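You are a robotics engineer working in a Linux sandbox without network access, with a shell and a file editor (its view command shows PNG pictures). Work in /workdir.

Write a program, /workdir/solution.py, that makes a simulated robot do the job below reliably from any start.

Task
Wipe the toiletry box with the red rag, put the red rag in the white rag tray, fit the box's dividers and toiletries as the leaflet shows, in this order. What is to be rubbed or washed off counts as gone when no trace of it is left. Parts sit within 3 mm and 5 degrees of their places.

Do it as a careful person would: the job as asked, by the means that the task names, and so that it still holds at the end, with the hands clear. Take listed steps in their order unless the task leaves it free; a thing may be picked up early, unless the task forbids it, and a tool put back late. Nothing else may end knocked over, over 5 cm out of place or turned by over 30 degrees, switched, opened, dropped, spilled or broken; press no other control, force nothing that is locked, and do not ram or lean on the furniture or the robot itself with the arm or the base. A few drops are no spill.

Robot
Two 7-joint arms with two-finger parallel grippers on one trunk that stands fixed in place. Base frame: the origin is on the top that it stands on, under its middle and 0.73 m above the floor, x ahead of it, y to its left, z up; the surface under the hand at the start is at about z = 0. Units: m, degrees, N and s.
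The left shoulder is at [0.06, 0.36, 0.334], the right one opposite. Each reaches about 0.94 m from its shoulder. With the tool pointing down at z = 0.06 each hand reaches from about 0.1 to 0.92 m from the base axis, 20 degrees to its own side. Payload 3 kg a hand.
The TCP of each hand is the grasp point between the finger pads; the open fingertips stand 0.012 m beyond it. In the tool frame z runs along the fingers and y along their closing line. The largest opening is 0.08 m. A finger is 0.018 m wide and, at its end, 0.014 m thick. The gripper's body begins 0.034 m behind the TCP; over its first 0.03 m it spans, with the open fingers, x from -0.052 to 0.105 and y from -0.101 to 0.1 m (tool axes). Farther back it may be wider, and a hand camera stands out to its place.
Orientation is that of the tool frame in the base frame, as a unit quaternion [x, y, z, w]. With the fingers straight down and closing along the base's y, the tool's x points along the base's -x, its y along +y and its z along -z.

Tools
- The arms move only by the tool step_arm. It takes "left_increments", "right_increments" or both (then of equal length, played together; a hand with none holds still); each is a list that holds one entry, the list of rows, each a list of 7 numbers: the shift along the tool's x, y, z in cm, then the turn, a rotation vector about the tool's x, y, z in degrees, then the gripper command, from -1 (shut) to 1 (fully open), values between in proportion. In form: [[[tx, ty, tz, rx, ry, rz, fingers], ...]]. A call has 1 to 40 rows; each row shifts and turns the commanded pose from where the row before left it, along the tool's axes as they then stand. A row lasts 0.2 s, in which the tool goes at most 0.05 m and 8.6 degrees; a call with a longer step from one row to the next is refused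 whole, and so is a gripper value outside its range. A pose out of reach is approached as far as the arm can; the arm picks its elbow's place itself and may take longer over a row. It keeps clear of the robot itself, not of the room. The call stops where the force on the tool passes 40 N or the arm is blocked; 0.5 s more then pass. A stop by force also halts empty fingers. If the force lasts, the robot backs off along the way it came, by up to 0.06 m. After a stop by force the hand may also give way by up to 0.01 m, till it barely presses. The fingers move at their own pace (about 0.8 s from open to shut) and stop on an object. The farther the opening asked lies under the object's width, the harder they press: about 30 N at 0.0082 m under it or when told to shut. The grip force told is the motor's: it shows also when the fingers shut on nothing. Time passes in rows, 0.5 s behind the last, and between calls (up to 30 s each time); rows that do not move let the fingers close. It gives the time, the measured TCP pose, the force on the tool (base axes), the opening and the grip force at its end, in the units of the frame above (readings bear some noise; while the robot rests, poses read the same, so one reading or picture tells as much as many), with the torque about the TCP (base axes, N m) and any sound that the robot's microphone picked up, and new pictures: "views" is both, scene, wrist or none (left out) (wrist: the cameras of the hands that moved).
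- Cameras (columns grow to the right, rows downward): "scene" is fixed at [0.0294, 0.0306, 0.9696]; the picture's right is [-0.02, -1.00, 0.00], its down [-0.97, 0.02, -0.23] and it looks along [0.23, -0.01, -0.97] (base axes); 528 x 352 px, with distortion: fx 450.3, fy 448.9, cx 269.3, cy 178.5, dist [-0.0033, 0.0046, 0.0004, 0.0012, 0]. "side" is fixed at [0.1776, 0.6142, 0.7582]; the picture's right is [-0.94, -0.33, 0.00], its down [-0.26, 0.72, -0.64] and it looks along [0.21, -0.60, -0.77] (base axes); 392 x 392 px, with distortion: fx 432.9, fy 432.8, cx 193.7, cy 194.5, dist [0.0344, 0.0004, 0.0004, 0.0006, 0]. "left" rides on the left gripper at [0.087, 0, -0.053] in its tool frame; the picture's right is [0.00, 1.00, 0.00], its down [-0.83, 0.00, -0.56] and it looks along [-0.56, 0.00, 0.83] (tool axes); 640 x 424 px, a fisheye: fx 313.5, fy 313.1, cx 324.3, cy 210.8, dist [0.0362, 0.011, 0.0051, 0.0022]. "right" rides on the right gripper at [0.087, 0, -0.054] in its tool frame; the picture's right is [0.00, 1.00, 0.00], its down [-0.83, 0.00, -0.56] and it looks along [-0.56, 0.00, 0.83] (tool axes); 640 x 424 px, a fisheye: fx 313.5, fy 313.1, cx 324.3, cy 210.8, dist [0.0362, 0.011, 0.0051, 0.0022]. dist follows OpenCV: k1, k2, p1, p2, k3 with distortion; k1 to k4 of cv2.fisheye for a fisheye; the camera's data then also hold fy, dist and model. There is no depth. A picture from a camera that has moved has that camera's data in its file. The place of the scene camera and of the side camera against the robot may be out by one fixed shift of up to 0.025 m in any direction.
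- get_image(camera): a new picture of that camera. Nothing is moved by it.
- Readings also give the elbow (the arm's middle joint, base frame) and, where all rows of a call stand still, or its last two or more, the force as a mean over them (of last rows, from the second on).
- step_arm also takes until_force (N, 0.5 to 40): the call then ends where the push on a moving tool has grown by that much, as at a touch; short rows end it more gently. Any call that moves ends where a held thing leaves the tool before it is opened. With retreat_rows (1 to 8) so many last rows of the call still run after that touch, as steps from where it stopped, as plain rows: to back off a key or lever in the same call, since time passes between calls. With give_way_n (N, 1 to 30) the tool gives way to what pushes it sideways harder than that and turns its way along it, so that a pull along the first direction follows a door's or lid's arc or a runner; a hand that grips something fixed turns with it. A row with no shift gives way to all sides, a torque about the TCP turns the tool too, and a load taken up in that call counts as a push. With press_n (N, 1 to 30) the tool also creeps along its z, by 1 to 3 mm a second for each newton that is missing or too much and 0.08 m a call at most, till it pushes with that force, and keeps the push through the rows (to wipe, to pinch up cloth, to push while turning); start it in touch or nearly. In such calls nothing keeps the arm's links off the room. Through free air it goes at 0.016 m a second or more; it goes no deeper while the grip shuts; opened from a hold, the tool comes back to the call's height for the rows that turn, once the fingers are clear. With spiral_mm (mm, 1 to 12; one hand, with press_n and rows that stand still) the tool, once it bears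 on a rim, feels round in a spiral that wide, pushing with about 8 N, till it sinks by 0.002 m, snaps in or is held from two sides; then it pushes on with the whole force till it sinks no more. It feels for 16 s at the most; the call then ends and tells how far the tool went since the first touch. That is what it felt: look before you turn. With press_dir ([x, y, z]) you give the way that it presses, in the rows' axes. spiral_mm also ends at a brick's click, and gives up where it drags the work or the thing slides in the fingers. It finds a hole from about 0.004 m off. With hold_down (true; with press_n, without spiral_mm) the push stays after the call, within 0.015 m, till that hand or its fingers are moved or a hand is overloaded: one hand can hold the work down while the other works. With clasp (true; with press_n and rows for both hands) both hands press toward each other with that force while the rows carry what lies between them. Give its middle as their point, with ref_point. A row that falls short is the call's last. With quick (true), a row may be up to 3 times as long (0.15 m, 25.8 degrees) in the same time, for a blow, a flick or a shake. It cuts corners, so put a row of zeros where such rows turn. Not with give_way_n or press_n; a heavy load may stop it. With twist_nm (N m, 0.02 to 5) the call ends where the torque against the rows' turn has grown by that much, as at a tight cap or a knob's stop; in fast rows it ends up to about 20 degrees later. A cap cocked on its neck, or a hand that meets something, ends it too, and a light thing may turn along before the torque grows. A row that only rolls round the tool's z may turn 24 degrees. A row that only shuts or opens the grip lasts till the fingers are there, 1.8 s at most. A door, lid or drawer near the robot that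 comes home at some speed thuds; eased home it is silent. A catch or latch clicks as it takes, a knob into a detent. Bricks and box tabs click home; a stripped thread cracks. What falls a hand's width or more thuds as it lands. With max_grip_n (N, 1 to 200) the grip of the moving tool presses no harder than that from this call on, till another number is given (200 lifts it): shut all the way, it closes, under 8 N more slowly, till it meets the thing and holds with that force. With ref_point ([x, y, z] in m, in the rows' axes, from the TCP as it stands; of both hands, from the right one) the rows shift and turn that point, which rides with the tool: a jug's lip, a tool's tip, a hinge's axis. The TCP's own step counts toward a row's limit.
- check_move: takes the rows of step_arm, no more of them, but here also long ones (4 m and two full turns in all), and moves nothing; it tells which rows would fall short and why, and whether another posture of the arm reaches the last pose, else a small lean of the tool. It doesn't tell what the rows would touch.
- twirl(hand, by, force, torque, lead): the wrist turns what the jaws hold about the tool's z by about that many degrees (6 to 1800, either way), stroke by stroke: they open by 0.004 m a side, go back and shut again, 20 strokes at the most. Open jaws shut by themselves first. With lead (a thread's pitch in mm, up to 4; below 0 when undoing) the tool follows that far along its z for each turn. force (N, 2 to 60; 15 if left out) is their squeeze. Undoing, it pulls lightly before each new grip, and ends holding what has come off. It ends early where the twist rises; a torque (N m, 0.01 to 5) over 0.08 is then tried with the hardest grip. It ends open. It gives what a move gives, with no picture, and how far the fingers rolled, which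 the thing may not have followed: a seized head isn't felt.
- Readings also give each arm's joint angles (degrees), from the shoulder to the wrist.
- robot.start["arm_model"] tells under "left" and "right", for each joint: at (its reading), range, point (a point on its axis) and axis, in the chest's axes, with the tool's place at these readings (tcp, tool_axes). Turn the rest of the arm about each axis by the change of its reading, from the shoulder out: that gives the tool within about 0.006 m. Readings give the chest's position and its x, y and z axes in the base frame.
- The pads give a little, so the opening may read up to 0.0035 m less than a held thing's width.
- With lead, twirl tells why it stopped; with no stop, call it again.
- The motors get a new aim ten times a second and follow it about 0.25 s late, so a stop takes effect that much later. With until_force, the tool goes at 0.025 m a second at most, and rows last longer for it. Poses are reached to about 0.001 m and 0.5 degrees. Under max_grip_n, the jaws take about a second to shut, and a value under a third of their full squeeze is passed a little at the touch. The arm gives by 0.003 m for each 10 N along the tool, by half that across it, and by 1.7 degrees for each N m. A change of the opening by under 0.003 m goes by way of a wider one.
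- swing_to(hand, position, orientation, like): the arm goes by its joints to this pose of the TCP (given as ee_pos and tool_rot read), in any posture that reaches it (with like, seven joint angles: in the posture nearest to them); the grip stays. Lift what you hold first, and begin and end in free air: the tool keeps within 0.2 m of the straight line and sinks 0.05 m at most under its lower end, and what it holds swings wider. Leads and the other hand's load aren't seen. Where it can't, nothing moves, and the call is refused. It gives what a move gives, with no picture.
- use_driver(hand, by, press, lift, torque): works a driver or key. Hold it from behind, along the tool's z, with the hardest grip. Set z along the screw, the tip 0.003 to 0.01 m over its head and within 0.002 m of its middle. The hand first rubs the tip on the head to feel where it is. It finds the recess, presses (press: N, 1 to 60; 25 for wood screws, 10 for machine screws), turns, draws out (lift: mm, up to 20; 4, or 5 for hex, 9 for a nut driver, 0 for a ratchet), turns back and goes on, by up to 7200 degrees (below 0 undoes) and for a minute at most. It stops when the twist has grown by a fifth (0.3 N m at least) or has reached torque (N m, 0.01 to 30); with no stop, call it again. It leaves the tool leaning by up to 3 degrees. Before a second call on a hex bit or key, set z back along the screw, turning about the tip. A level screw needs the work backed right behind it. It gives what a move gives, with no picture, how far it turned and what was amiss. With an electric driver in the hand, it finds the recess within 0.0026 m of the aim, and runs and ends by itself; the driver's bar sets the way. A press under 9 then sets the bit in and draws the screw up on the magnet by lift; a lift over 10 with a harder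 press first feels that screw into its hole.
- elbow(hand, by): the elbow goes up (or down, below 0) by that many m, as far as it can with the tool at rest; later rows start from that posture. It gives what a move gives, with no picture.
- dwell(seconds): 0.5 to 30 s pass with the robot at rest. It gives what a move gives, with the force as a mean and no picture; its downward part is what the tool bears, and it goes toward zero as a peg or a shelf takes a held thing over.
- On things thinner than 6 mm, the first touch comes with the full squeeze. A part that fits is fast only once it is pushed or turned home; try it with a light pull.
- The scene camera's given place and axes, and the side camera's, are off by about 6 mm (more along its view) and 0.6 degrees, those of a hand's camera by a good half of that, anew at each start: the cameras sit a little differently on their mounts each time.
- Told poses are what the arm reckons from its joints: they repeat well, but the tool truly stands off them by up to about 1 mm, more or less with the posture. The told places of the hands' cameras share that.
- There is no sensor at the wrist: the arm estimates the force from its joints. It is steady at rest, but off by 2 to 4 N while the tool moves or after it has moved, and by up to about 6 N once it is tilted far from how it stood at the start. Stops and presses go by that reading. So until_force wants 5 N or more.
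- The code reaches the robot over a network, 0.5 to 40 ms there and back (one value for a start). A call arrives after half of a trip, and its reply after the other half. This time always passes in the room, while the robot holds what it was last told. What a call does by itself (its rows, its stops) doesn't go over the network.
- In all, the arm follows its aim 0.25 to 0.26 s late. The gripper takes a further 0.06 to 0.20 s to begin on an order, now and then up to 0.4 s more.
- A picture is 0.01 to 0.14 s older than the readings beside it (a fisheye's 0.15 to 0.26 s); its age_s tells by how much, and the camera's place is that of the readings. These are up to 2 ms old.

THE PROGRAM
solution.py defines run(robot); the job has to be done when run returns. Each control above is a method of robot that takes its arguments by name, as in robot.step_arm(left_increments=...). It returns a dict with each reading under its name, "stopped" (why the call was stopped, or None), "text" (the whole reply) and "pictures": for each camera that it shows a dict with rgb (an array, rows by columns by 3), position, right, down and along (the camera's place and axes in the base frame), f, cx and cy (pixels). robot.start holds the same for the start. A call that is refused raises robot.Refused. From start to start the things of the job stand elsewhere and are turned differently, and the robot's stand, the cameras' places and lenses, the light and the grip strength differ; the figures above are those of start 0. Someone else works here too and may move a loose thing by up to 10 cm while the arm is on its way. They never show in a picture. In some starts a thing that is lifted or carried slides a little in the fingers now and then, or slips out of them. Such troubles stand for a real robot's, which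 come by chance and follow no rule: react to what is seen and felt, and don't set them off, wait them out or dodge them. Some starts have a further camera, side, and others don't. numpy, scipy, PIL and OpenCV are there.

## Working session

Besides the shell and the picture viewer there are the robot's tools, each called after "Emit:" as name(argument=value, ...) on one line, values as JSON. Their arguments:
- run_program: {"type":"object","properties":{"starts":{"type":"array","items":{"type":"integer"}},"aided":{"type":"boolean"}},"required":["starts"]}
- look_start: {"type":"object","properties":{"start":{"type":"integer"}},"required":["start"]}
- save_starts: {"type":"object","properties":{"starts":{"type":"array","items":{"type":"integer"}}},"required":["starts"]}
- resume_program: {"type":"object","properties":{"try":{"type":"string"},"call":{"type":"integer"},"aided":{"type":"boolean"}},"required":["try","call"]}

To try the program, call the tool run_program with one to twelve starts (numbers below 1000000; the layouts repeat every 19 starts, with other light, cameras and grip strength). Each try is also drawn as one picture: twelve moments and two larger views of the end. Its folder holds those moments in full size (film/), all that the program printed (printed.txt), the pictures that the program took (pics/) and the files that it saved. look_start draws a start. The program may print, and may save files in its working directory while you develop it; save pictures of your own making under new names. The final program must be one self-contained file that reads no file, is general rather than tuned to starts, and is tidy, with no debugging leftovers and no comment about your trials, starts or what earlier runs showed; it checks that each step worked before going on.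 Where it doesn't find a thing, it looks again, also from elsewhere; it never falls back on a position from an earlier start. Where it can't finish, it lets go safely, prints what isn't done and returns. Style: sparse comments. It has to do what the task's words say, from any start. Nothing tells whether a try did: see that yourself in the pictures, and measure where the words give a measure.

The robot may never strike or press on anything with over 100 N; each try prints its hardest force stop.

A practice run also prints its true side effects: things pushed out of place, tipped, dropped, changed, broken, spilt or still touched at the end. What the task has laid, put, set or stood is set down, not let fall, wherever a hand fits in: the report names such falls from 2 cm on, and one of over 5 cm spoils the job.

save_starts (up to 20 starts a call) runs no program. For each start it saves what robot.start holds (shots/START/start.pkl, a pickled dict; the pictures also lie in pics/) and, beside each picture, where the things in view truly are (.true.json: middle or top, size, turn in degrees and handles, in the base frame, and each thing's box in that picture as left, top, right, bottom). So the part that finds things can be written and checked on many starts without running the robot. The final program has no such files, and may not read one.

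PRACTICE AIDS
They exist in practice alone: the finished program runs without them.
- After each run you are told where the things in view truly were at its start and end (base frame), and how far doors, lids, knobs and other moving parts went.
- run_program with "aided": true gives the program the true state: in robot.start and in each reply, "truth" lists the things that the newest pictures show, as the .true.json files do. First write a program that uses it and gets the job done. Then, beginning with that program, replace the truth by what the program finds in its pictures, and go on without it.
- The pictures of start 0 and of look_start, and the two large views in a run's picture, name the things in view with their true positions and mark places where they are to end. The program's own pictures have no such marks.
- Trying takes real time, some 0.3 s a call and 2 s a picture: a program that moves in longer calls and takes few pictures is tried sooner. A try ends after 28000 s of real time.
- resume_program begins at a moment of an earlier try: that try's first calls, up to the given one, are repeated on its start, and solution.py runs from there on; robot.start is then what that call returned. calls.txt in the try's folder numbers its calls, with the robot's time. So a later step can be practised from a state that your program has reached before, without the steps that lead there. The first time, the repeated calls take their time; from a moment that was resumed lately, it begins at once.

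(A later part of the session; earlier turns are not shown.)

Emit:
run_program(starts=[134,135,137,138,139,140,141,142,143,144,145,146], aided=false)

```text
start 134: the program ran to its end; ended at 527 s after 292 calls; force stops 0; side effects: none; picture: runs/040_start134/film.png
truly, at the start (base frame, m): red rag middle [0.255, 0.312, 0.017], its own corners [[0.19, 0.368, 0.001], [0.195, 0.32, 0.001], [0.314, 0.228, 0.001], [0.307, 0.384, 0.016]], 43% lying open; toiletry box middle [0.203, 0.101, 0.04], turned 11.0 degrees; white rag tray top [0.385, 0.315, 0.004], turned -90.0 degrees; short divider middle [0.197, -0.045, 0.03], turned -9.0 degrees; short divider middle [0.191, -0.084, 0.03], turned -9.0 degrees; long divider middle [0.185, -0.124, 0.03], turned -9.0 degrees; toner bottle middle [0.357, -0.242, 0.069], turned -147.0 degrees; lotion bottle middle [0.43, -0.174, 0.055], turned -163.0 degrees; balm pot middle [0.061, -0.218, 0.034], turned 136.0 degrees; white rag tray middle [0.385, 0.315, 0.013], turned -90.0 degrees; toiletry leaflet middle [0.571, 0.153, 0.133], turned -90.0 degrees; ring peg middle [0.385, -0.32, 0.028], turned -90.0 degrees; ring peg middle [0.385, -0.36, 0.028], turned -90.0 degrees
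truly, at the end (base frame, m): red rag middle [0.377, 0.328, 0.023], its own corners [[0.364, 0.319, 0.005], [0.327, 0.328, 0.006], [0.401, 0.258, 0.005], [0.415, 0.336, 0.005]], 23% lying open; toiletry box middle [0.202, 0.101, 0.04], turned 11.0 degrees; white rag tray top [0.385, 0.315, 0.004], turned -90.0 degrees; short divider middle [0.168, 0.094, 0.028], turned -79.0 degrees; short divider middle [0.236, 0.107, 0.028], turned -79.0 degrees; long divider middle [0.202, 0.101, 0.028], turned 11.0 degrees; toner bottle middle [0.127, 0.119, 0.075], turned 101.0 degrees; lotion bottle middle [0.265, 0.147, 0.061], turned -63.0 degrees; balm pot middle [0.209, 0.069, 0.04], turned 133.0 degrees; low wall middle [0.24, -0.53, 0.049], turned 0.0 degrees; drawer knob middle [0.385, -0.56, 0.028], turned 90.0 degrees; low wall middle [0.24, -0.49, 0.049], turned 0.0 degrees; drawer knob middle [0.385, -0.513, 0.028], turned 90.0 degrees; low wall middle [0.24, -0.45, 0.049], turned 0.0 degrees; upper divider middle [0.24, -0.41, 0.068], turned 0.0 degrees; wedge key middle [0.386, -0.472, 0.024], turned 0.0 degrees

start 135: the program ran to its end; ended at 539 s after 285 calls; force stops 0; side effects: none; picture: runs/040_start135/film.png
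truly, at the start (base frame, m): red rag middle [0.306, 0.261, 0.017], its own corners [[0.24, 0.317, 0.001], [0.245, 0.27, 0.001], [0.367, 0.178, 0.001], [0.36, 0.331, 0.01]], 42% lying open; toiletry box middle [0.248, 0.027, 0.04], turned -167.0 degrees; white rag tray top [0.438, 0.26, 0.004], turned -90.0 degrees; short divider middle [0.329, -0.151, 0.03], turned -10.0 degrees; short divider middle [0.322, -0.19, 0.03], turned -10.0 degrees; long divider middle [0.315, -0.23, 0.03], turned -10.0 degrees; toner bottle middle [0.471, -0.172, 0.069], turned 147.0 degrees; lotion bottle middle [0.539, -0.286, 0.055], turned -116.0 degrees; balm pot middle [0.33, -0.317, 0.034], turned -3.0 degrees; white rag tray middle [0.438, 0.26, 0.013], turned -90.0 degrees; toiletry leaflet middle [0.629, 0.03, 0.133], turned -90.0 degrees; ring peg middle [0.435, -0.37, 0.028], turned -90.0 degrees; divider holder middle [0.322, -0.19, 0.01], turned -10.0 degrees; ring peg middle [0.435, -0.41, 0.028], turned -90.0 degrees; tall side middle [0.29, -0.38, 0.081], turned 0.0 degrees; ring peg middle [0.435, -0.45, 0.028], turned -90.0 degrees
truly, at the end (base frame, m): red rag middle [0.439, 0.251, 0.021], its own corners [[0.389, 0.255, 0.005], [0.494, 0.231, 0.005], [0.431, 0.301, 0.005], [0.402, 0.272, 0.007]], 32% lying open; toiletry box middle [0.249, 0.026, 0.04], turned -166.0 degrees; white rag tray top [0.438, 0.26, 0.004], turned -90.0 degrees; short divider middle [0.282, 0.034, 0.028], turned 104.0 degrees; short divider middle [0.215, 0.017, 0.028], turned 104.0 degrees; long divider middle [0.249, 0.026, 0.028], turned 14.0 degrees; toner bottle middle [0.326, 0.01, 0.075], turned -166.0 degrees; lotion bottle middle [0.189, -0.023, 0.061], turned 92.0 degrees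; balm pot middle [0.242, 0.057, 0.04], turned -80.0 degrees; low wall middle [0.29, -0.58, 0.049], turned 0.0 degrees; low wall middle [0.29, -0.54, 0.049], turned 0.0 degrees; upper divider middle [0.29, -0.46, 0.068], turned 0.0 degrees; low wall middle [0.29, -0.5, 0.049], turned 0.0 degrees; tall side middle [0.29, -0.42, 0.081], turned 0.0 degrees; drawer knob middle [0.435, -0.563, 0.028], turned 90.0 degrees; drawer knob middle [0.435, -0.61, 0.028], turned 90.0 degrees

start 137: the program ran to its end; ended at 785 s after 471 calls; force stops 0; side effects: none; picture: runs/040_start137/film.png
truly, at the start (base frame, m): red rag middle [0.306, 0.362, 0.016], its own corners [[0.238, 0.418, 0.001], [0.245, 0.37, 0.001], [0.366, 0.278, 0.001], [0.37, 0.42, 0.002]], 42% lying open; toiletry box middle [0.205, 0.142, 0.04], turned -21.0 degrees; white rag tray top [0.44, 0.357, 0.004], turned -92.0 degrees; short divider middle [0.234, -0.012, 0.03], turned 4.0 degrees; short divider middle [0.237, -0.052, 0.03], turned 4.0 degrees; long divider middle [0.24, -0.092, 0.03], turned 4.0 degrees; toner bottle middle [0.187, -0.229, 0.069], turned 48.0 degrees; lotion bottle middle [0.396, -0.194, 0.055], turned 121.0 degrees; balm pot middle [0.419, 0.057, 0.034], turned -70.0 degrees; toiletry leaflet middle [0.629, 0.131, 0.133], turned -90.0 degrees; white rag tray middle [0.44, 0.357, 0.013], turned -92.0 degrees; ring peg middle [0.435, -0.27, 0.028], turned -90.0 degrees; address label middle [0.28, 0.8, 0.075], turned -90.0 degrees
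truly, at the end (base frame, m): red rag middle [0.45, 0.37, 0.022], its own corners [[0.479, 0.354, 0.005], [0.441, 0.391, 0.007], [0.404, 0.328, 0.005], [0.478, 0.341, 0.005]], 33% lying open; toiletry box middle [0.207, 0.144, 0.04], turned -22.0 degrees; white rag tray top [0.44, 0.357, 0.004], turned -92.0 degrees; short divider middle [0.239, 0.131, 0.028], turned 68.0 degrees; short divider middle [0.175, 0.157, 0.028], turned 68.0 degrees; long divider middle [0.207, 0.144, 0.028], turned -22.0 degrees; toner bottle middle [0.154, 0.2, 0.075], turned -22.0 degrees; lotion bottle middle [0.283, 0.149, 0.061], turned -172.0 degrees; balm pot middle [0.194, 0.113, 0.04], turned -99.0 degrees; low wall middle [0.29, -0.48, 0.049], turned 0.0 degrees; low wall middle [0.29, -0.44, 0.049], turned 0.0 degrees; drawer knob middle [0.435, -0.51, 0.028], turned 90.0 degrees; drawer knob middle [0.435, -0.463, 0.028], turned 90.0 degrees; low wall middle [0.29, -0.4, 0.049], turned 0.0 degrees; cubby base middle [0.382, -0.68, 0.009], turned -90.0 degrees; upper divider middle [0.29, -0.36, 0.068], turned 0.0 degrees
Trying again: the first short divider slid in the fingers
Trying again: the balm pot slipped out
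Trying again: the balm pot slipped out
Trying again: the lotion bottle slipped out

start 138: the program ran to its end; ended at 521 s after 279 calls; force stops 0; side effects: none; picture: runs/040_start138/film.png
truly, at the start (base frame, m): red rag middle [0.305, 0.362, 0.017], its own corners [[0.24, 0.418, 0.001], [0.245, 0.37, 0.001], [0.364, 0.278, 0.001], [0.358, 0.434, 0.016]], 43% lying open; toiletry box middle [0.366, 0.135, 0.04], turned 21.0 degrees; white rag tray top [0.435, 0.365, 0.004], turned -90.0 degrees; short divider middle [0.358, -0.051, 0.03], turned -1.0 degrees; short divider middle [0.357, -0.091, 0.03], turned -1.0 degrees; long divider middle [0.356, -0.131, 0.03], turned -1.0 degrees; toner bottle middle [0.48, -0.026, 0.069], turned -172.0 degrees; lotion bottle middle [0.474, -0.203, 0.055], turned 100.0 degrees; balm pot middle [0.263, -0.19, 0.034], turned -92.0 degrees; toiletry leaflet middle [0.629, 0.13, 0.133], turned -90.0 degrees; white rag tray middle [0.435, 0.365, 0.013], turned -90.0 degrees; divider holder middle [0.357, -0.091, 0.01], turned -1.0 degrees; ring peg middle [0.435, -0.27, 0.028], turned -90.0 degrees; tall side middle [0.29, -0.28, 0.081], turned 0.0 degrees; ring peg middle [0.435, -0.31, 0.028], turned -90.0 degrees
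truly, at the end (base frame, m): red rag middle [0.443, 0.349, 0.021], its own corners [[0.394, 0.305, 0.019], [0.482, 0.369, 0.009], [0.434, 0.417, 0.022], [0.376, 0.391, 0.006]], 31% lying open; toiletry box middle [0.368, 0.136, 0.04], turned 21.0 degrees; white rag tray top [0.435, 0.365, 0.004], turned -90.0 degrees; short divider middle [0.4, 0.149, 0.028], turned -69.0 degrees; short divider middle [0.335, 0.124, 0.028], turned -69.0 degrees; long divider middle [0.367, 0.136, 0.028], turned 21.0 degrees; toner bottle middle [0.29, 0.141, 0.075], turned -70.0 degrees; lotion bottle middle [0.421, 0.194, 0.061], turned 120.0 degrees; balm pot middle [0.38, 0.106, 0.04], turned -116.0 degrees; low wall middle [0.29, -0.48, 0.049], turned 0.0 degrees; low wall middle [0.29, -0.44, 0.049], turned 0.0 degrees; drawer knob middle [0.435, -0.51, 0.028], turned 90.0 degrees; drawer knob middle [0.435, -0.463, 0.028], turned 90.0 degrees; low wall middle [0.29, -0.4, 0.049], turned 0.0 degrees; cubby base middle [0.382, -0.68, 0.009], turned -90.0 degrees; upper divider middle [0.29, -0.36, 0.068], turned 0.0 degrees

start 139: the program ran to its end; ended at 583 s after 317 calls; force stops 0; side effects: none; picture: runs/040_start139/film.png
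truly, at the start (base frame, m): red rag middle [0.306, 0.364, 0.014], its own corners [[0.223, 0.403, 0.001], [0.245, 0.369, 0.001], [0.368, 0.279, 0.001], [0.385, 0.438, 0.001]], 47% lying open; toiletry box middle [0.224, 0.108, 0.04], turned 174.0 degrees; white rag tray top [0.468, 0.399, 0.004], turned -109.0 degrees; short divider middle [0.288, -0.021, 0.03], turned -4.0 degrees; short divider middle [0.285, -0.061, 0.03], turned -4.0 degrees; long divider middle [0.282, -0.101, 0.03], turned -4.0 degrees; toner bottle middle [0.181, -0.29, 0.069], turned 129.0 degrees; lotion bottle middle [0.41, 0.125, 0.055], turned 65.0 degrees; balm pot middle [0.233, -0.183, 0.034], turned 54.0 degrees; toiletry leaflet middle [0.57, 0.036, 0.133], turned -95.0 degrees; white rag tray middle [0.468, 0.399, 0.013], turned -109.0 degrees; ring peg middle [0.435, -0.27, 0.028], turned -90.0 degrees; ring peg middle [0.435, -0.31, 0.028], turned -90.0 degrees; divider holder middle [0.285, -0.061, 0.01], turned -4.0 degrees
truly, at the end (base frame, m): red rag middle [0.456, 0.399, 0.021], its own corners [[0.462, 0.382, 0.005], [0.442, 0.351, 0.005], [0.488, 0.444, 0.005], [0.453, 0.473, 0.005]], 24% lying open; toiletry box middle [0.223, 0.109, 0.04], turned 173.0 degrees; white rag tray top [0.468, 0.399, 0.004], turned -109.0 degrees; short divider middle [0.189, 0.113, 0.028], turned -97.0 degrees; short divider middle [0.257, 0.105, 0.028], turned -97.0 degrees; long divider middle [0.223, 0.109, 0.028], turned -6.0 degrees; toner bottle middle [0.288, 0.068, 0.075], turned 173.0 degrees; lotion bottle middle [0.15, 0.085, 0.061], turned 148.0 degrees; balm pot middle [0.226, 0.142, 0.04], turned 47.0 degrees; low wall middle [0.29, -0.48, 0.049], turned 0.0 degrees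; low wall middle [0.29, -0.44, 0.049], turned 0.0 degrees; drawer knob middle [0.435, -0.51, 0.028], turned 90.0 degrees; drawer knob middle [0.435, -0.463, 0.028], turned 90.0 degrees; low wall middle [0.29, -0.4, 0.049], turned 0.0 degrees; cubby base middle [0.382, -0.68, 0.009], turned -90.0 degrees; upper divider middle [0.29, -0.36, 0.068], turned 0.0 degrees

start 140: the program ran to its end; ended at 353 s after 210 calls; force stops 0; side effects: none; picture: runs/040_start140/film.png
truly, at the start (base frame, m): red rag middle [0.305, 0.262, 0.016], its own corners [[0.238, 0.319, 0.001], [0.245, 0.27, 0.001], [0.369, 0.182, 0.001], [0.37, 0.32, 0.001]], 43% lying open; toiletry box middle [0.239, 0.001, 0.04], turned -179.0 degrees; white rag tray top [0.442, 0.251, 0.004], turned -91.0 degrees; short divider middle [0.249, -0.129, 0.03], turned 5.0 degrees; short divider middle [0.252, -0.169, 0.03], turned 5.0 degrees; long divider middle [0.255, -0.209, 0.03], turned 5.0 degrees; toner bottle middle [0.272, -0.287, 0.069], turned 159.0 degrees; lotion bottle middle [0.418, -0.213, 0.055], turned 14.0 degrees; balm pot middle [0.437, -0.104, 0.034], turned 68.0 degrees; ring peg middle [0.435, -0.37, 0.028], turned -90.0 degrees; ring peg middle [0.435, -0.41, 0.028], turned -90.0 degrees; toiletry leaflet middle [0.629, 0.03, 0.133], turned -90.0 degrees; tall side middle [0.29, -0.38, 0.081], turned 0.0 degrees; ring peg middle [0.435, -0.45, 0.028], turned -90.0 degrees; tall side middle [0.29, -0.42, 0.081], turned 0.0 degrees; white rag tray middle [0.442, 0.251, 0.013], turned -91.0 degrees
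truly, at the end (base frame, m): red rag middle [0.444, 0.246, 0.018], its own corners [[0.395, 0.213, 0.005], [0.485, 0.218, 0.005], [0.437, 0.317, 0.005], [0.4, 0.261, 0.007]], 30% lying open; toiletry box middle [0.24, -0.001, 0.04], turned -179.0 degrees; white rag tray top [0.442, 0.251, 0.004], turned -91.0 degrees; short divider middle [0.249, -0.129, 0.03], turned 5.0 degrees; short divider middle [0.205, -0.001, 0.028], turned 91.0 degrees; long divider middle [0.255, -0.209, 0.03], turned 5.0 degrees; toner bottle middle [0.272, -0.287, 0.069], turned 159.0 degrees; lotion bottle middle [0.418, -0.213, 0.055], turned 14.0 degrees; balm pot middle [0.437, -0.104, 0.034], turned 68.0 degrees; low wall middle [0.29, -0.58, 0.049], turned 0.0 degrees; low wall middle [0.29, -0.54, 0.049], turned 0.0 degrees; upper divider middle [0.29, -0.46, 0.068], turned 0.0 degrees; low wall middle [0.29, -0.5, 0.049], turned 0.0 degrees; tall side middle [0.29, -0.42, 0.081], turned 0.0 degrees; drawer knob middle [0.435, -0.563, 0.028], turned 90.0 degrees; drawer knob middle [0.435, -0.61, 0.028], turned 90.0 degrees
Trying again: no room for the hand at the second short divider
Trying again: no room for the hand at the second short divider
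Trying again: no room for the hand at the second short divider
Trying again: no room for the hand at the second short divider
Trying again: no room for the hand at the second short divider
Trying again: no room for the hand at the second short divider
Trying again: no room for the hand at the second short divider
Trying again: no room for the hand at the second short divider
Trying again: no room for the hand at the second short divider
Stopped: too many tries. Not done: fit the second short divider; fit the long divider; fit the balm pot; fit the lotion bottle; fit the toner bottle; check the balm pot; check the lotion bottle

start 141: the program ran to its end; ended at 784 s after 436 calls; force stops 0; side effects: none; picture: runs/040_start141/film.png
truly, at the start (base frame, m): red rag middle [0.305, 0.262, 0.017], its own corners [[0.24, 0.318, 0.001], [0.245, 0.27, 0.001], [0.364, 0.178, 0.001], [0.358, 0.334, 0.016]], 43% lying open; toiletry box middle [0.308, -0.008, 0.04], turned 180.0 degrees; white rag tray top [0.435, 0.265, 0.004], turned -90.0 degrees; short divider middle [0.346, -0.138, 0.03], turned 10.0 degrees; short divider middle [0.352, -0.177, 0.03], turned 10.0 degrees; long divider middle [0.359, -0.217, 0.03], turned 10.0 degrees; toner bottle middle [0.153, -0.164, 0.069], turned 39.0 degrees; lotion bottle middle [0.162, -0.245, 0.055], turned -120.0 degrees; balm pot middle [0.272, -0.312, 0.034], turned -77.0 degrees; light switch rocker middle [0.735, 0.35, 0.463], turned to 7.0 degrees (shut -7.0, open 7.0); toiletry leaflet middle [0.626, 0.003, 0.133], turned -89.0 degrees; ring peg middle [0.435, -0.37, 0.028], turned -90.0 degrees; ring peg middle [0.435, -0.41, 0.028], turned -90.0 degrees; ring peg middle [0.435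, -0.45, 0.028], turned -90.0 degrees; cubby leaflet middle [0.619, -0.58, 0.133], turned -90.0 degrees; white rag tray middle [0.435, 0.265, 0.013], turned -90.0 degrees
truly, at the end (base frame, m): red rag middle [0.452, 0.254, 0.023], its own corners [[0.434, 0.21, 0.005], [0.444, 0.246, 0.005], [0.463, 0.265, 0.007], [0.403, 0.293, 0.005]], 25% lying open; toiletry box middle [0.306, -0.011, 0.04], turned -180.0 degrees; white rag tray top [0.435, 0.265, 0.004], turned -90.0 degrees; short divider middle [0.34, -0.011, 0.028], turned -90.0 degrees; short divider middle [0.271, -0.011, 0.028], turned -90.0 degrees; long divider middle [0.306, -0.011, 0.028], turned 0.0 degrees; toner bottle middle [0.377, -0.045, 0.075], turned -90.0 degrees; lotion bottle middle [0.236, -0.044, 0.061], turned 105.0 degrees; balm pot middle [0.306, 0.022, 0.04], turned -76.0 degrees; low wall middle [0.29, -0.58, 0.049], turned 0.0 degrees; low wall middle [0.29, -0.54, 0.049], turned 0.0 degrees; upper divider middle [0.29, -0.46, 0.068], turned 0.0 degrees; low wall middle [0.29, -0.5, 0.049], turned 0.0 degrees; tall side middle [0.29, -0.42, 0.081], turned 0.0 degrees; drawer knob middle [0.435, -0.563, 0.028], turned 90.0 degrees; drawer knob middle [0.435, -0.61, 0.028], turned 90.0 degrees
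truly, parts that move: light switch rocker turns from -7 (shut) to 7 (open) degrees: 7 at the start, 7 to 7 on the way, 7 at the end
Trying again: the second short divider slipped out
Trying again: the second short divider slid in the fingers

start 142: the program ran to its end; ended at 519 s after 273 calls; force stops 0; side effects: none; picture: runs/040_start142/film.png
truly, at the start (base frame, m): red rag middle [0.305, 0.362, 0.017], its own corners [[0.24, 0.418, 0.001], [0.245, 0.37, 0.001], [0.364, 0.278, 0.001], [0.358, 0.434, 0.016]], 43% lying open; toiletry box middle [0.28, 0.119, 0.04], turned -90.0 degrees; white rag tray top [0.435, 0.365, 0.004], turned -90.0 degrees; short divider middle [0.224, -0.056, 0.03], turned -26.0 degrees; short divider middle [0.206, -0.092, 0.03], turned -26.0 degrees; long divider middle [0.189, -0.128, 0.03], turned -26.0 degrees; toner bottle middle [0.362, -0.208, 0.069], turned 10.0 degrees; lotion bottle middle [0.524, -0.155, 0.055], turned -6.0 degrees; balm pot middle [0.373, -0.097, 0.034], turned -45.0 degrees; toiletry leaflet middle [0.624, 0.123, 0.133], turned -88.0 degrees; white rag tray middle [0.435, 0.365, 0.013], turned -90.0 degrees; ring peg middle [0.435, -0.27, 0.028], turned -90.0 degrees; ring peg middle [0.435, -0.31, 0.028], turned -90.0 degrees; ring peg middle [0.435, -0.35, 0.028], turned -90.0 degrees; tall side middle [0.29, -0.28, 0.081], turned 0.0 degrees; tall side middle [0.29, -0.32, 0.081], turned 0.0 degrees
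truly, at the end (base frame, m): red rag middle [0.427, 0.359, 0.022], its own corners [[0.427, 0.4, 0.006], [0.415, 0.326, 0.005], [0.445, 0.404, 0.005], [0.436, 0.418, 0.007]], 23% lying open; toiletry box middle [0.28, 0.121, 0.04], turned -90.0 degrees; white rag tray top [0.435, 0.365, 0.004], turned -90.0 degrees; short divider middle [0.28, 0.155, 0.028], turned -180.0 degrees; short divider middle [0.28, 0.086, 0.028], turned -180.0 degrees; long divider middle [0.28, 0.12, 0.028], turned 90.0 degrees; toner bottle middle [0.314, 0.191, 0.075], turned 1.0 degrees; lotion bottle middle [0.315, 0.051, 0.061], turned -51.0 degrees; balm pot middle [0.246, 0.121, 0.04], turned -31.0 degrees; low wall middle [0.29, -0.48, 0.049], turned 0.0 degrees; low wall middle [0.29, -0.44, 0.049], turned 0.0 degrees; drawer knob middle [0.435, -0.51, 0.028], turned 90.0 degrees; drawer knob middle [0.435, -0.463, 0.028], turned 90.0 degrees; low wall middle [0.29, -0.4, 0.049], turned 0.0 degrees; cubby base middle [0.382, -0.68, 0.009], turned -90.0 degrees; upper divider middle [0.29, -0.36, 0.068], turned 0.0 degrees

start 143: the program ran to its end; ended at 517 s after 276 calls; force stops 0; side effects: none; picture: runs/040_start143/film.png
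truly, at the start (base frame, m): red rag middle [0.305, 0.362, 0.017], its own corners [[0.24, 0.418, 0.001], [0.245, 0.37, 0.001], [0.364, 0.278, 0.001], [0.357, 0.434, 0.016]], 43% lying open; toiletry box middle [0.255, 0.161, 0.04], turned 12.0 degrees; white rag tray top [0.435, 0.365, 0.004], turned -90.0 degrees; short divider middle [0.29, -0.016, 0.03], turned 1.0 degrees; short divider middle [0.291, -0.056, 0.03], turned 1.0 degrees; long divider middle [0.292, -0.096, 0.03], turned 1.0 degrees; toner bottle middle [0.418, -0.198, 0.069], turned 139.0 degrees; lotion bottle middle [0.38, 0.027, 0.055], turned -83.0 degrees; balm pot middle [0.156, -0.159, 0.034], turned 148.0 degrees; toiletry leaflet middle [0.628, 0.09, 0.133], turned -90.0 degrees; white rag tray middle [0.435, 0.365, 0.013], turned -90.0 degrees; address label middle [0.28, 0.8, 0.075], turned -90.0 degrees; label feeder middle [0.306, 0.8, 0.038], turned -90.0 degrees
truly, at the end (base frame, m): red rag middle [0.433, 0.348, 0.023], its own corners [[0.418, 0.346, 0.015], [0.446, 0.309, 0.005], [0.493, 0.378, 0.006], [0.459, 0.395, 0.005]], 24% lying open; toiletry box middle [0.254, 0.163, 0.04], turned 12.0 degrees; white rag tray top [0.435, 0.365, 0.004], turned -90.0 degrees; short divider middle [0.22, 0.156, 0.028], turned -78.0 degrees; short divider middle [0.287, 0.171, 0.028], turned -78.0 degrees; long divider middle [0.254, 0.163, 0.028], turned 12.0 degrees; toner bottle middle [0.178, 0.181, 0.075], turned -168.0 degrees; lotion bottle middle [0.316, 0.211, 0.061], turned 19.0 degrees; balm pot middle [0.261, 0.131, 0.04], turned 161.0 degrees; low wall middle [0.29, -0.48, 0.049], turned 0.0 degrees; low wall middle [0.29, -0.44, 0.049], turned 0.0 degrees; drawer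 knob middle [0.435, -0.51, 0.028], turned 90.0 degrees; drawer knob middle [0.435, -0.463, 0.028], turned 90.0 degrees; low wall middle [0.29, -0.4, 0.049], turned 0.0 degrees; cubby base middle [0.382, -0.68, 0.009], turned -90.0 degrees; upper divider middle [0.29, -0.36, 0.068], turned 0.0 degrees

start 144: the program ran to its end; ended at 678 s after 353 calls; force stops 0; side effects: none; picture: runs/040_start144/film.png
truly, at the start (base frame, m): red rag middle [0.305, 0.262, 0.017], its own corners [[0.24, 0.318, 0.001], [0.245, 0.27, 0.001], [0.365, 0.178, 0.001], [0.358, 0.334, 0.016]], 43% lying open; toiletry box middle [0.319, 0.033, 0.04], turned -82.0 degrees; white rag tray top [0.435, 0.265, 0.004], turned -90.0 degrees; short divider middle [0.29, -0.147, 0.03], turned -9.0 degrees; short divider middle [0.284, -0.187, 0.03], turned -9.0 degrees; long divider middle [0.277, -0.226, 0.03], turned -9.0 degrees; toner bottle middle [0.357, -0.315, 0.069], turned -44.0 degrees; lotion bottle middle [0.11, -0.234, 0.055], turned -32.0 degrees; balm pot middle [0.447, -0.221, 0.034], turned 109.0 degrees; ring peg middle [0.435, -0.37, 0.028], turned -90.0 degrees; ring peg middle [0.435, -0.41, 0.028], turned -90.0 degrees; ring peg middle [0.435, -0.45, 0.028], turned -90.0 degrees; tall side middle [0.29, -0.38, 0.081], turned 0.0 degrees; white rag tray middle [0.435, 0.265, 0.013], turned -90.0 degrees; tall side middle [0.29, -0.42, 0.081], turned 0.0 degrees; wedge key middle [0.436, -0.486, 0.024], turned 0.0 degrees
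truly, at the end (base frame, m): red rag middle [0.438, 0.274, 0.024], its own corners [[0.441, 0.306, 0.005], [0.412, 0.329, 0.01], [0.435, 0.21, 0.005], [0.455, 0.248, 0.005]], 20% lying open; toiletry box middle [0.321, 0.03, 0.04], turned -82.0 degrees; white rag tray top [0.435, 0.265, 0.004], turned -90.0 degrees; short divider middle [0.326, -0.004, 0.028], turned -172.0 degrees; short divider middle [0.316, 0.064, 0.028], turned 8.0 degrees; long divider middle [0.321, 0.03, 0.028], turned 98.0 degrees; toner bottle middle [0.357, -0.315, 0.069], turned -44.0 degrees; lotion bottle middle [0.11, -0.234, 0.055], turned -32.0 degrees; balm pot middle [0.493, 0.131, 0.023], turned -30.0 degrees; low wall middle [0.29, -0.58, 0.049], turned 0.0 degrees; low wall middle [0.29, -0.54, 0.049], turned 0.0 degrees; upper divider middle [0.29, -0.46, 0.068], turned 0.0 degrees; low wall middle [0.29, -0.5, 0.049], turned 0.0 degrees; tall side middle [0.29, -0.42, 0.081], turned 0.0 degrees; drawer knob middle [0.435, -0.563, 0.028], turned 90.0 degrees; drawer knob middle [0.435, -0.61, 0.028], turned 90.0 degrees
Trying again: the balm pot slipped out
Trying again: the balm pot slipped out
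Trying again: no room for the hand at the balm pot
Trying again: no room for the hand at the balm pot
Trying again: no room for the hand at the balm pot
Trying again: no room for the hand at the balm pot
Trying again: no room for the hand at the balm pot
Trying again: no room for the hand at the balm pot
Trying again: no room for the hand at the balm pot
Stopped: too many tries. Not done: fit the balm pot; fit the lotion bottle; fit the toner bottle; check the balm pot; check the lotion bottle

start 145: the program ran to its end; ended at 558 s after 433 calls; force stops 0; side effects: none; picture: runs/040_start145/film.png
truly, at the start (base frame, m): red rag middle [0.305, 0.262, 0.016], its own corners [[0.237, 0.318, 0.001], [0.245, 0.27, 0.001], [0.368, 0.18, 0.001], [0.371, 0.318, 0.001]], 42% lying open; toiletry box middle [0.268, 0.004, 0.04], turned -14.0 degrees; white rag tray top [0.442, 0.291, 0.004], turned -94.0 degrees; short divider middle [0.238, -0.137, 0.03], turned 3.0 degrees; short divider middle [0.241, -0.177, 0.03], turned 3.0 degrees; long divider middle [0.243, -0.217, 0.03], turned 3.0 degrees; toner bottle middle [0.458, -0.17, 0.069], turned -83.0 degrees; lotion bottle middle [0.452, -0.242, 0.055], turned -95.0 degrees; balm pot middle [0.192, -0.289, 0.034], turned -60.0 degrees; toiletry leaflet middle [0.623, -0.035, 0.133], turned -91.0 degrees; white rag tray middle [0.442, 0.291, 0.013], turned -94.0 degrees; ring peg middle [0.435, -0.37, 0.028], turned -90.0 degrees; ring peg middle [0.435, -0.41, 0.028], turned -90.0 degrees; ring peg middle [0.435, -0.45, 0.028], turned -90.0 degrees; cubby leaflet middle [0.619, -0.58, 0.133], turned -90.0 degrees; wedge key middle [0.436, -0.486, 0.024], turned 0.0 degrees
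truly, at the end (base frame, m): red rag middle [0.46, 0.302, 0.021], its own corners [[0.508, 0.291, 0.005], [0.443, 0.345, 0.005], [0.428, 0.236, 0.005], [0.493, 0.282, 0.005]], 28% lying open; toiletry box middle [0.267, 0.006, 0.04], turned -15.0 degrees; white rag tray top [0.442, 0.291, 0.004], turned -94.0 degrees; short divider middle [0.234, 0.015, 0.028], turned -105.0 degrees; short divider middle [0.3, -0.003, 0.028], turned -105.0 degrees; long divider middle [0.267, 0.006, 0.028], turned -15.0 degrees; toner bottle middle [0.207, 0.056, 0.075], turned -14.0 degrees; lotion bottle middle [0.343, 0.02, 0.061], turned 25.0 degrees; balm pot middle [0.259, -0.027, 0.04], turned -57.0 degrees; low wall middle [0.29, -0.58, 0.049], turned 0.0 degrees; low wall middle [0.29, -0.54, 0.049], turned 0.0 degrees; upper divider middle [0.29, -0.46, 0.068], turned 0.0 degrees; low wall middle [0.29, -0.5, 0.049], turned 0.0 degrees; tall side middle [0.29, -0.42, 0.081], turned 0.0 degrees; drawer knob middle [0.435, -0.563, 0.028], turned 90.0 degrees; drawer knob middle [0.435, -0.61, 0.028], turned 90.0 degrees

start 146: the program ran to its end; ended at 542 s after 299 calls; force stops 0; side effects: none; picture: runs/040_start146/film.png
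truly, at the start (base frame, m): red rag middle [0.305, 0.262, 0.017], its own corners [[0.24, 0.318, 0.001], [0.245, 0.27, 0.001], [0.364, 0.178, 0.001], [0.358, 0.334, 0.016]], 43% lying open; toiletry box middle [0.214, 0.042, 0.04], turned -138.0 degrees; white rag tray top [0.435, 0.265, 0.004], turned -90.0 degrees; short divider middle [0.297, -0.142, 0.03], turned 0.0 degrees; short divider middle [0.297, -0.182, 0.03], turned 0.0 degrees; long divider middle [0.296, -0.222, 0.03], turned 0.0 degrees; toner bottle middle [0.485, -0.057, 0.069], turned -109.0 degrees; lotion bottle middle [0.504, -0.311, 0.055], turned -163.0 degrees; balm pot middle [0.408, -0.281, 0.034], turned -10.0 degrees; light switch rocker middle [0.735, 0.35, 0.463], turned to 7.0 degrees (shut -7.0, open 7.0); white rag tray middle [0.435, 0.265, 0.013], turned -90.0 degrees; toiletry leaflet middle [0.627, 0.049, 0.133], turned -89.0 degrees; ring peg middle [0.435, -0.37, 0.028], turned -90.0 degrees; tall side middle [0.29, -0.38, 0.081], turned 0.0 degrees; ring peg middle [0.435, -0.41, 0.028], turned -90.0 degrees; divider holder middle [0.297, -0.182, 0.01], turned 0.0 degrees
truly, at the end (base frame, m): red rag middle [0.446, 0.254, 0.02], its own corners [[0.392, 0.247, 0.006], [0.478, 0.231, 0.01], [0.42, 0.335, 0.008], [0.395, 0.282, 0.005]], 27% lying open; toiletry box middle [0.213, 0.04, 0.04], turned -138.0 degrees; white rag tray top [0.435, 0.265, 0.004], turned -90.0 degrees; short divider middle [0.188, 0.016, 0.028], turned 132.0 degrees; short divider middle [0.239, 0.063, 0.028], turned 132.0 degrees; long divider middle [0.214, 0.04, 0.028], turned 43.0 degrees; toner bottle middle [0.288, 0.063, 0.075], turned -137.0 degrees; lotion bottle middle [0.183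, -0.033, 0.061], turned 44.0 degrees; balm pot middle [0.191, 0.064, 0.04], turned -148.0 degrees; low wall middle [0.29, -0.58, 0.049], turned 0.0 degrees; low wall middle [0.29, -0.54, 0.049], turned 0.0 degrees; upper divider middle [0.29, -0.46, 0.068], turned 0.0 degrees; low wall middle [0.29, -0.5, 0.049], turned 0.0 degrees; tall side middle [0.29, -0.42, 0.081], turned 0.0 degrees; drawer knob middle [0.435, -0.563, 0.028], turned 90.0 degrees; drawer knob middle [0.435, -0.61, 0.028], turned 90.0 degrees
truly, parts that move: light switch rocker turns from -7 (shut) to 7 (open) degrees: 7 at the start, 7 to 7 on the way, 7 at the end
```

View /workdir/runs/040_start140/film.png

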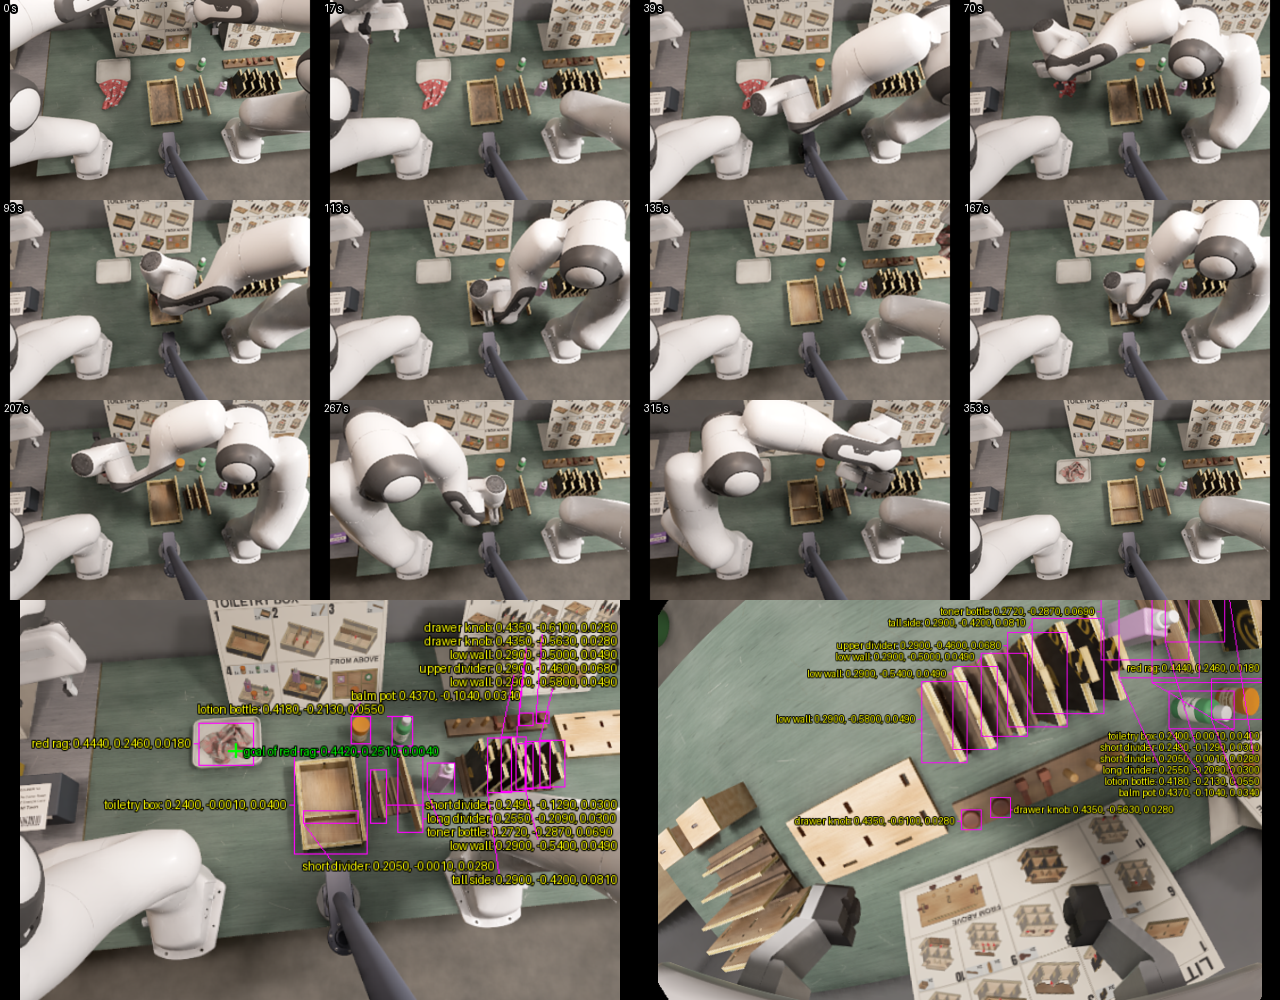

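View /workdir/runs/040_start144/film.png

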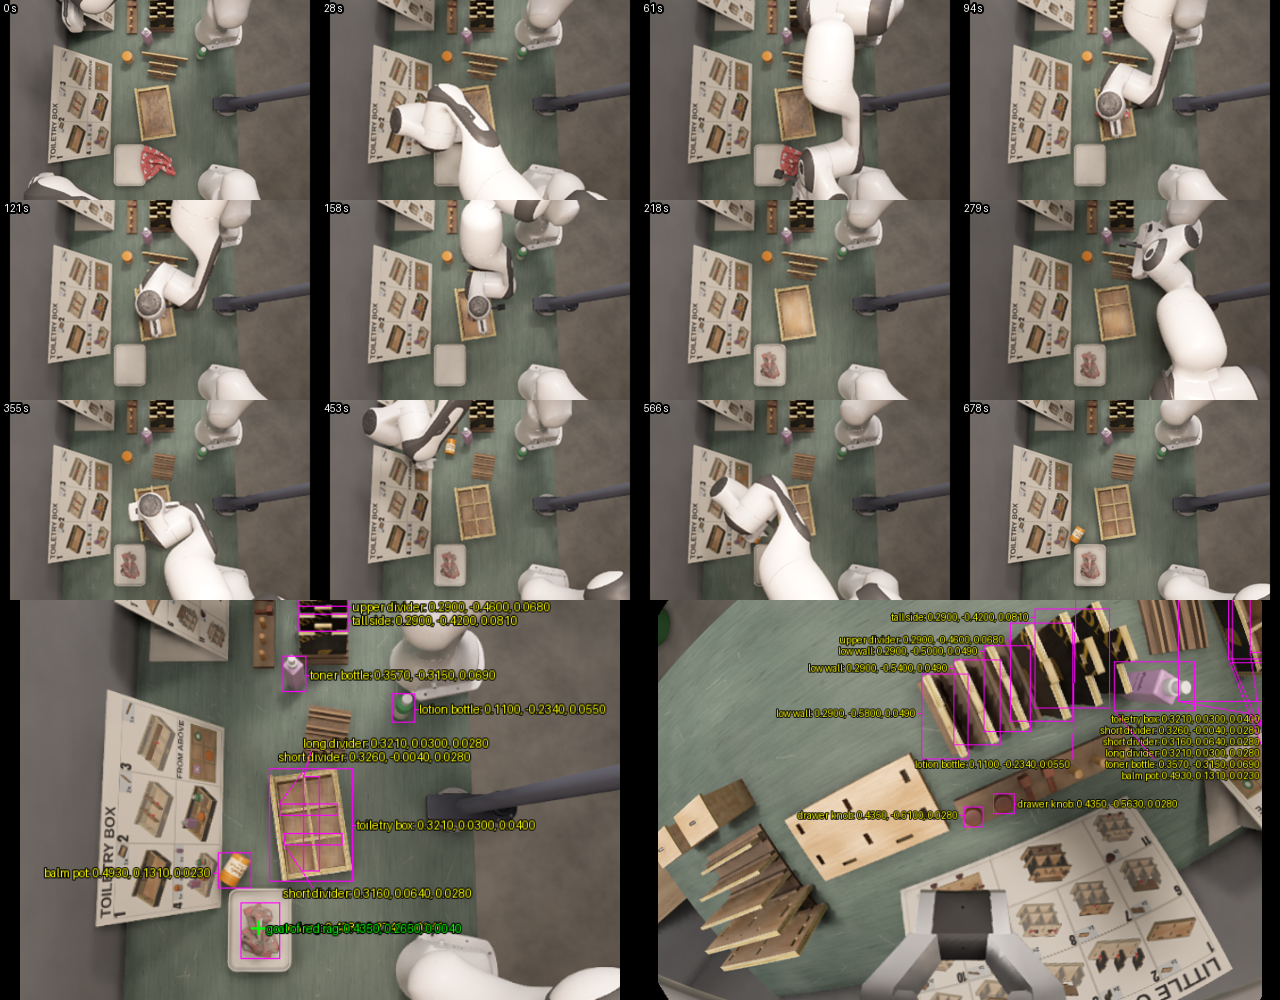

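```bash
cd /workdir; ls runs/040_start140 runs/040_start140/pics | head -80; tail -30 runs/040_start140/calls.txt | cut -c1-220; cat exp_dbg.py; cat replay.py; nproc
```

```text
runs/040_start140:
calls.txt
film
film.png
pics
printed.txt
solution.py

runs/040_start140/pics:
000_left.json
000_left.png
000_right.json
000_right.png
000_scene.json
000_scene.png
000_side.json
000_side.png
008_right.json
008_right.png
011_right.json
011_right.png
018_left.json
018_left.png
022_left.json
022_left.png
026_left.json
026_left.png
032_right.json
032_right.png
036_right.json
036_right.png
040_right.json
040_right.png
053_left.json
053_left.png
076_left.json
076_left.png
097_left.json
097_left.png
100_left.json
100_left.png
112_right.json
112_right.png
127_left.json
127_left.png
130_left.json
130_left.png
134_left.json
134_left.png
139_left.json
139_left.png
141_left.json
141_left.png
148_left.json
148_left.png
159_left.json
159_left.png
162_left.json
162_left.png
166_left.json
166_left.png
169_left.json
169_left.png
172_left.json
172_left.png
175_left.json
175_left.png
178_left.json
178_left.png
181_left.json
181_left.png
185_left.json
185_left.png
188_left.json
188_left.png
191_left.json
191_left.png
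194_left.json
194_left.png
197_left.json
181 322.8 s get_image
182 324.1 s check_move
183 326.5 s step_arm
184 326.5 s get_image
185 326.8 s check_move
186 328.7 s step_arm
187 328.7 s get_image
188 329.0 s check_move
189 330.7 s step_arm
190 330.8 s get_image
191 332.1 s check_move
192 334.5 s step_arm
193 334.5 s get_image
194 334.8 s check_move
195 336.7 s step_arm
196 336.7 s get_image
197 337.0 s check_move
198 338.7 s step_arm
199 338.7 s get_image
200 340.2 s check_move
201 342.6 s step_arm
202 342.6 s get_image
203 342.9 s check_move
204 344.8 s step_arm
205 344.8 s get_image
206 345.1 s check_move
207 346.8 s step_arm
208 346.8 s get_image
209 347.9 s check_move
210 352.8 s step_arm

import pickle, time, traceback, builtins
np.set_printoptions(suppress=True,linewidth=200,precision=2)
LOG=[]; TXT=[]
def say(*a):
    TXT.append(' '.join(str(x) for x in a))
def print(*a):
    say('PRINT',*a); builtins.print(*a)
def snap(self,arm):
    import sys
    r=self.robot.get_image(camera=arm.side); pic=r['pictures'][arm.side]
    f=sys._getframe(1); tag=f.f_code.co_name+'<'+f.f_back.f_code.co_name
    sc=self.scene
    LOG.append(dict(name=len(LOG),tag=tag,side=arm.side,pic=pic,truth=r.get('truth'),pose=arm.pose,pos=arm.position,rot=arm.rotation,width=arm.width,mount=arm.mount.copy(),clock=arm.state['clock'],
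        load=arm.load.name if arm.load else None,belief={t.name:(t.position.copy(),t.rotation.copy()) for t in sc.solids()}))
    say('t%.0f'%arm.state['clock'],'snap',len(LOG)-1,tag,arm.side,np.round(arm.pose[:3]*1e3,1),np.round(arm.pose[3:],1),'w%.1f'%(arm.width*1e3),
        'HELD '+arm.load.name+' '+cmp(arm.load) if isinstance(arm.load,Thing) else '')
    shot=Shot(pic,arm); self.scene.clutter.carve(shot); return shot
Hands.snap=snap
_play=Arm.play
def play(self,rows,**o):
    s=_play(self,rows,**o)
    snd=[l[:120] for l in self.state['text'].split('\n') if 'sound' in l or 'heard' in l or 'microph' in l]
    if s or o or snd: say('t%.0f'%self.state['clock'],'  play',self.side,len(rows),{k:v for k,v in o.items() if k!='press_dir'},np.round(self.position*1e3,1),'F',self.read('force'),'w%.1f'%(self.width*1e3),(s or '')[:90],*snd)
    return s
Arm.play=play
def can_follow(self,way):
    poses = between([self.pose, *way], 0.12, 30.0)
    try: reply = self.robot.check_move(**{f'{self.side}_increments': [self.rows(poses)]})
    except self.robot.Refused as e:
        say('   check refused',e); return False
    if f'{self.side} hand would fall short' in reply['text']:
        say('   check',self.side,self.pose.round(2),way[-1].round(2),reply['text'][:260]); return False
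    return True
Arm.can_follow=can_follow
def tr(name,near=None):
    c=[t for t in LOG[-1]['truth'] or [] if t['name'] in name and 'centre' in t]
    if near is not None: c.sort(key=lambda t:np.linalg.norm(np.array(t['centre'])-near))
    return c[0] if c else None
def cen(t): return t.world(Z*t.blocks[-1][1][2]/2 if not isinstance(t,Box) else Z*.04)
def cmp(t):
    o=tr(t.name,t.position)
    if o is None: return '-'
    return 'err %s yaw %.1f tilt %s/%.0f'%(np.round((cen(t)-o['centre'])*1e3,1),wrap(t.yaw-o['yaw'],t.symmetry if not t.is_round else 1e-9),o.get('tilt'),np.degrees(np.arccos(min(1,t.rotation[2,2]))))
def logged(cls,name,after=None):
    f=getattr(cls,name)
    def g(self,*a,**k):
        r=f(self,*a,**k); say('    ',name,*[getattr(x,'name','') for x in a],'->',r if isinstance(r,(bool,float,np.bool_,np.floating)) else '',after(self,*a) if after else ''); return r
    setattr(cls,name,g)
logged(Scene,'confirm',lambda s,t,*a:cmp(t)); logged(Scene,'locate',lambda s,t,*a:cmp(t) if isinstance(t,Thing) and t.position is not None and t is not s.tray else '')
logged(Wiping,'dust_left'); logged(Wiping,'is_stowed'); logged(Fitting,'push_home'); logged(Fitting,'slide_down'); logged(Mover,'put_away'); logged(Mover,'set_aside'); logged(Watch,'look_around')
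logged(Scene,'locate_fallen',lambda s,t,*a:cmp(t)+' at %s'%(t.world(t.middle)*1e3).round()); logged(Rescue,'take_over'); logged(Rescue,'lay_out'); logged(Watch,'examine'); logged(Mover,'nudge'); logged(Hands,'park',lambda s,a:'%s %s'%(a.side,a.read('joint angles')))
_grasp=Mover.grasp
def grasp(self,part,hold):
    say('     grasp',part.name,hold.arm.side,(hold.pose[:3]*1e3).round(),hold.pose[3:].round(),'grip',(hold.grip.pose[:3]*1e3).round(),hold.grip.pose[3:].round(),'w',hold.grip.width)
    try: return _grasp(self,part,hold)
    finally: say('     width %.1f'%(hold.arm.width*1e3),'F',hold.arm.read('force'))
Mover.grasp=grasp
logged(Seat,'update',lambda s,shot:cmp(s.part)+' off %s'%((s.part.local(shot.tcp)-s.tcp)*1e3).round(1))
def off_place(self,arm,p):
    o=tr(p.name); b=tr('toiletry box'); pos=self.scene.box.local(p.position)-self.places[p][0]
    return 'seen off %s e%.2f'%((pos*1e3).round(1),self.error(p))+(' true off %s yaw %.1f'%(((np.array(o['centre'])-b['centre'])@turn(b['yaw'])-self.places[p][0])[:2]*1e3,wrap(o['yaw']-b['yaw'],90)) if o and b else '')
logged(Fitting,'inspect',off_place)
_fit=Fitting.fit
def fit_(self,part):
    say('=====',part.name); return _fit(self,part)
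Fitting.fit=fit_
_run=run
def run(robot):
    try: _run(robot)
    except Exception as e:
        say(traceback.format_exc()); builtins.print(repr(e))
    builtins.print('clock %.0f, %d pictures'%(max(e['clock'] for e in LOG),len(LOG)))
    pickle.dump(LOG,open('log.pkl','wb')); open('trace.txt','w').write('\n'.join(TXT)+'\n')
# scene from a run's first pictures
from off import *
from t2 import tru
import glob
def load(run): return pickle.load(open(f'runs/{run}/log.pkl','rb'))
def shot_of(w,e):
    a=w.left if e['side']=='left' else w.right
    a.state=dict(a.state); a.state[a.side+'_ee_pos']=e['pos']; a.state[a.side+'_tool_rot']=Rotation.from_matrix(e['rot']).as_quat(); a.state[a.side+'_gripper_width']=e['width']
    a.angles=e['pose'][3:].copy(); a.mount=e['mount'].copy(); return Shot(e['pic'],a)
def stock(run,n=7):
    log=load(run); w=Watch(FR(0)); sc=w.scene; use=[shot_of(w,e) for e in log[:n]]
    for x in use: sc.clutter.carve(x)
    sc.box.put(*candidates(sc.box,use[:3],True,count=1)[0][1:]); calibrate(sc.box,use[:7])
    ok=[sc.locate(t,use[:7]) for t in (sc.box,sc.tray,sc.rag,sc.long,*sc.shorts,*sc.toiletries)]
    return w,log,ok
2
```

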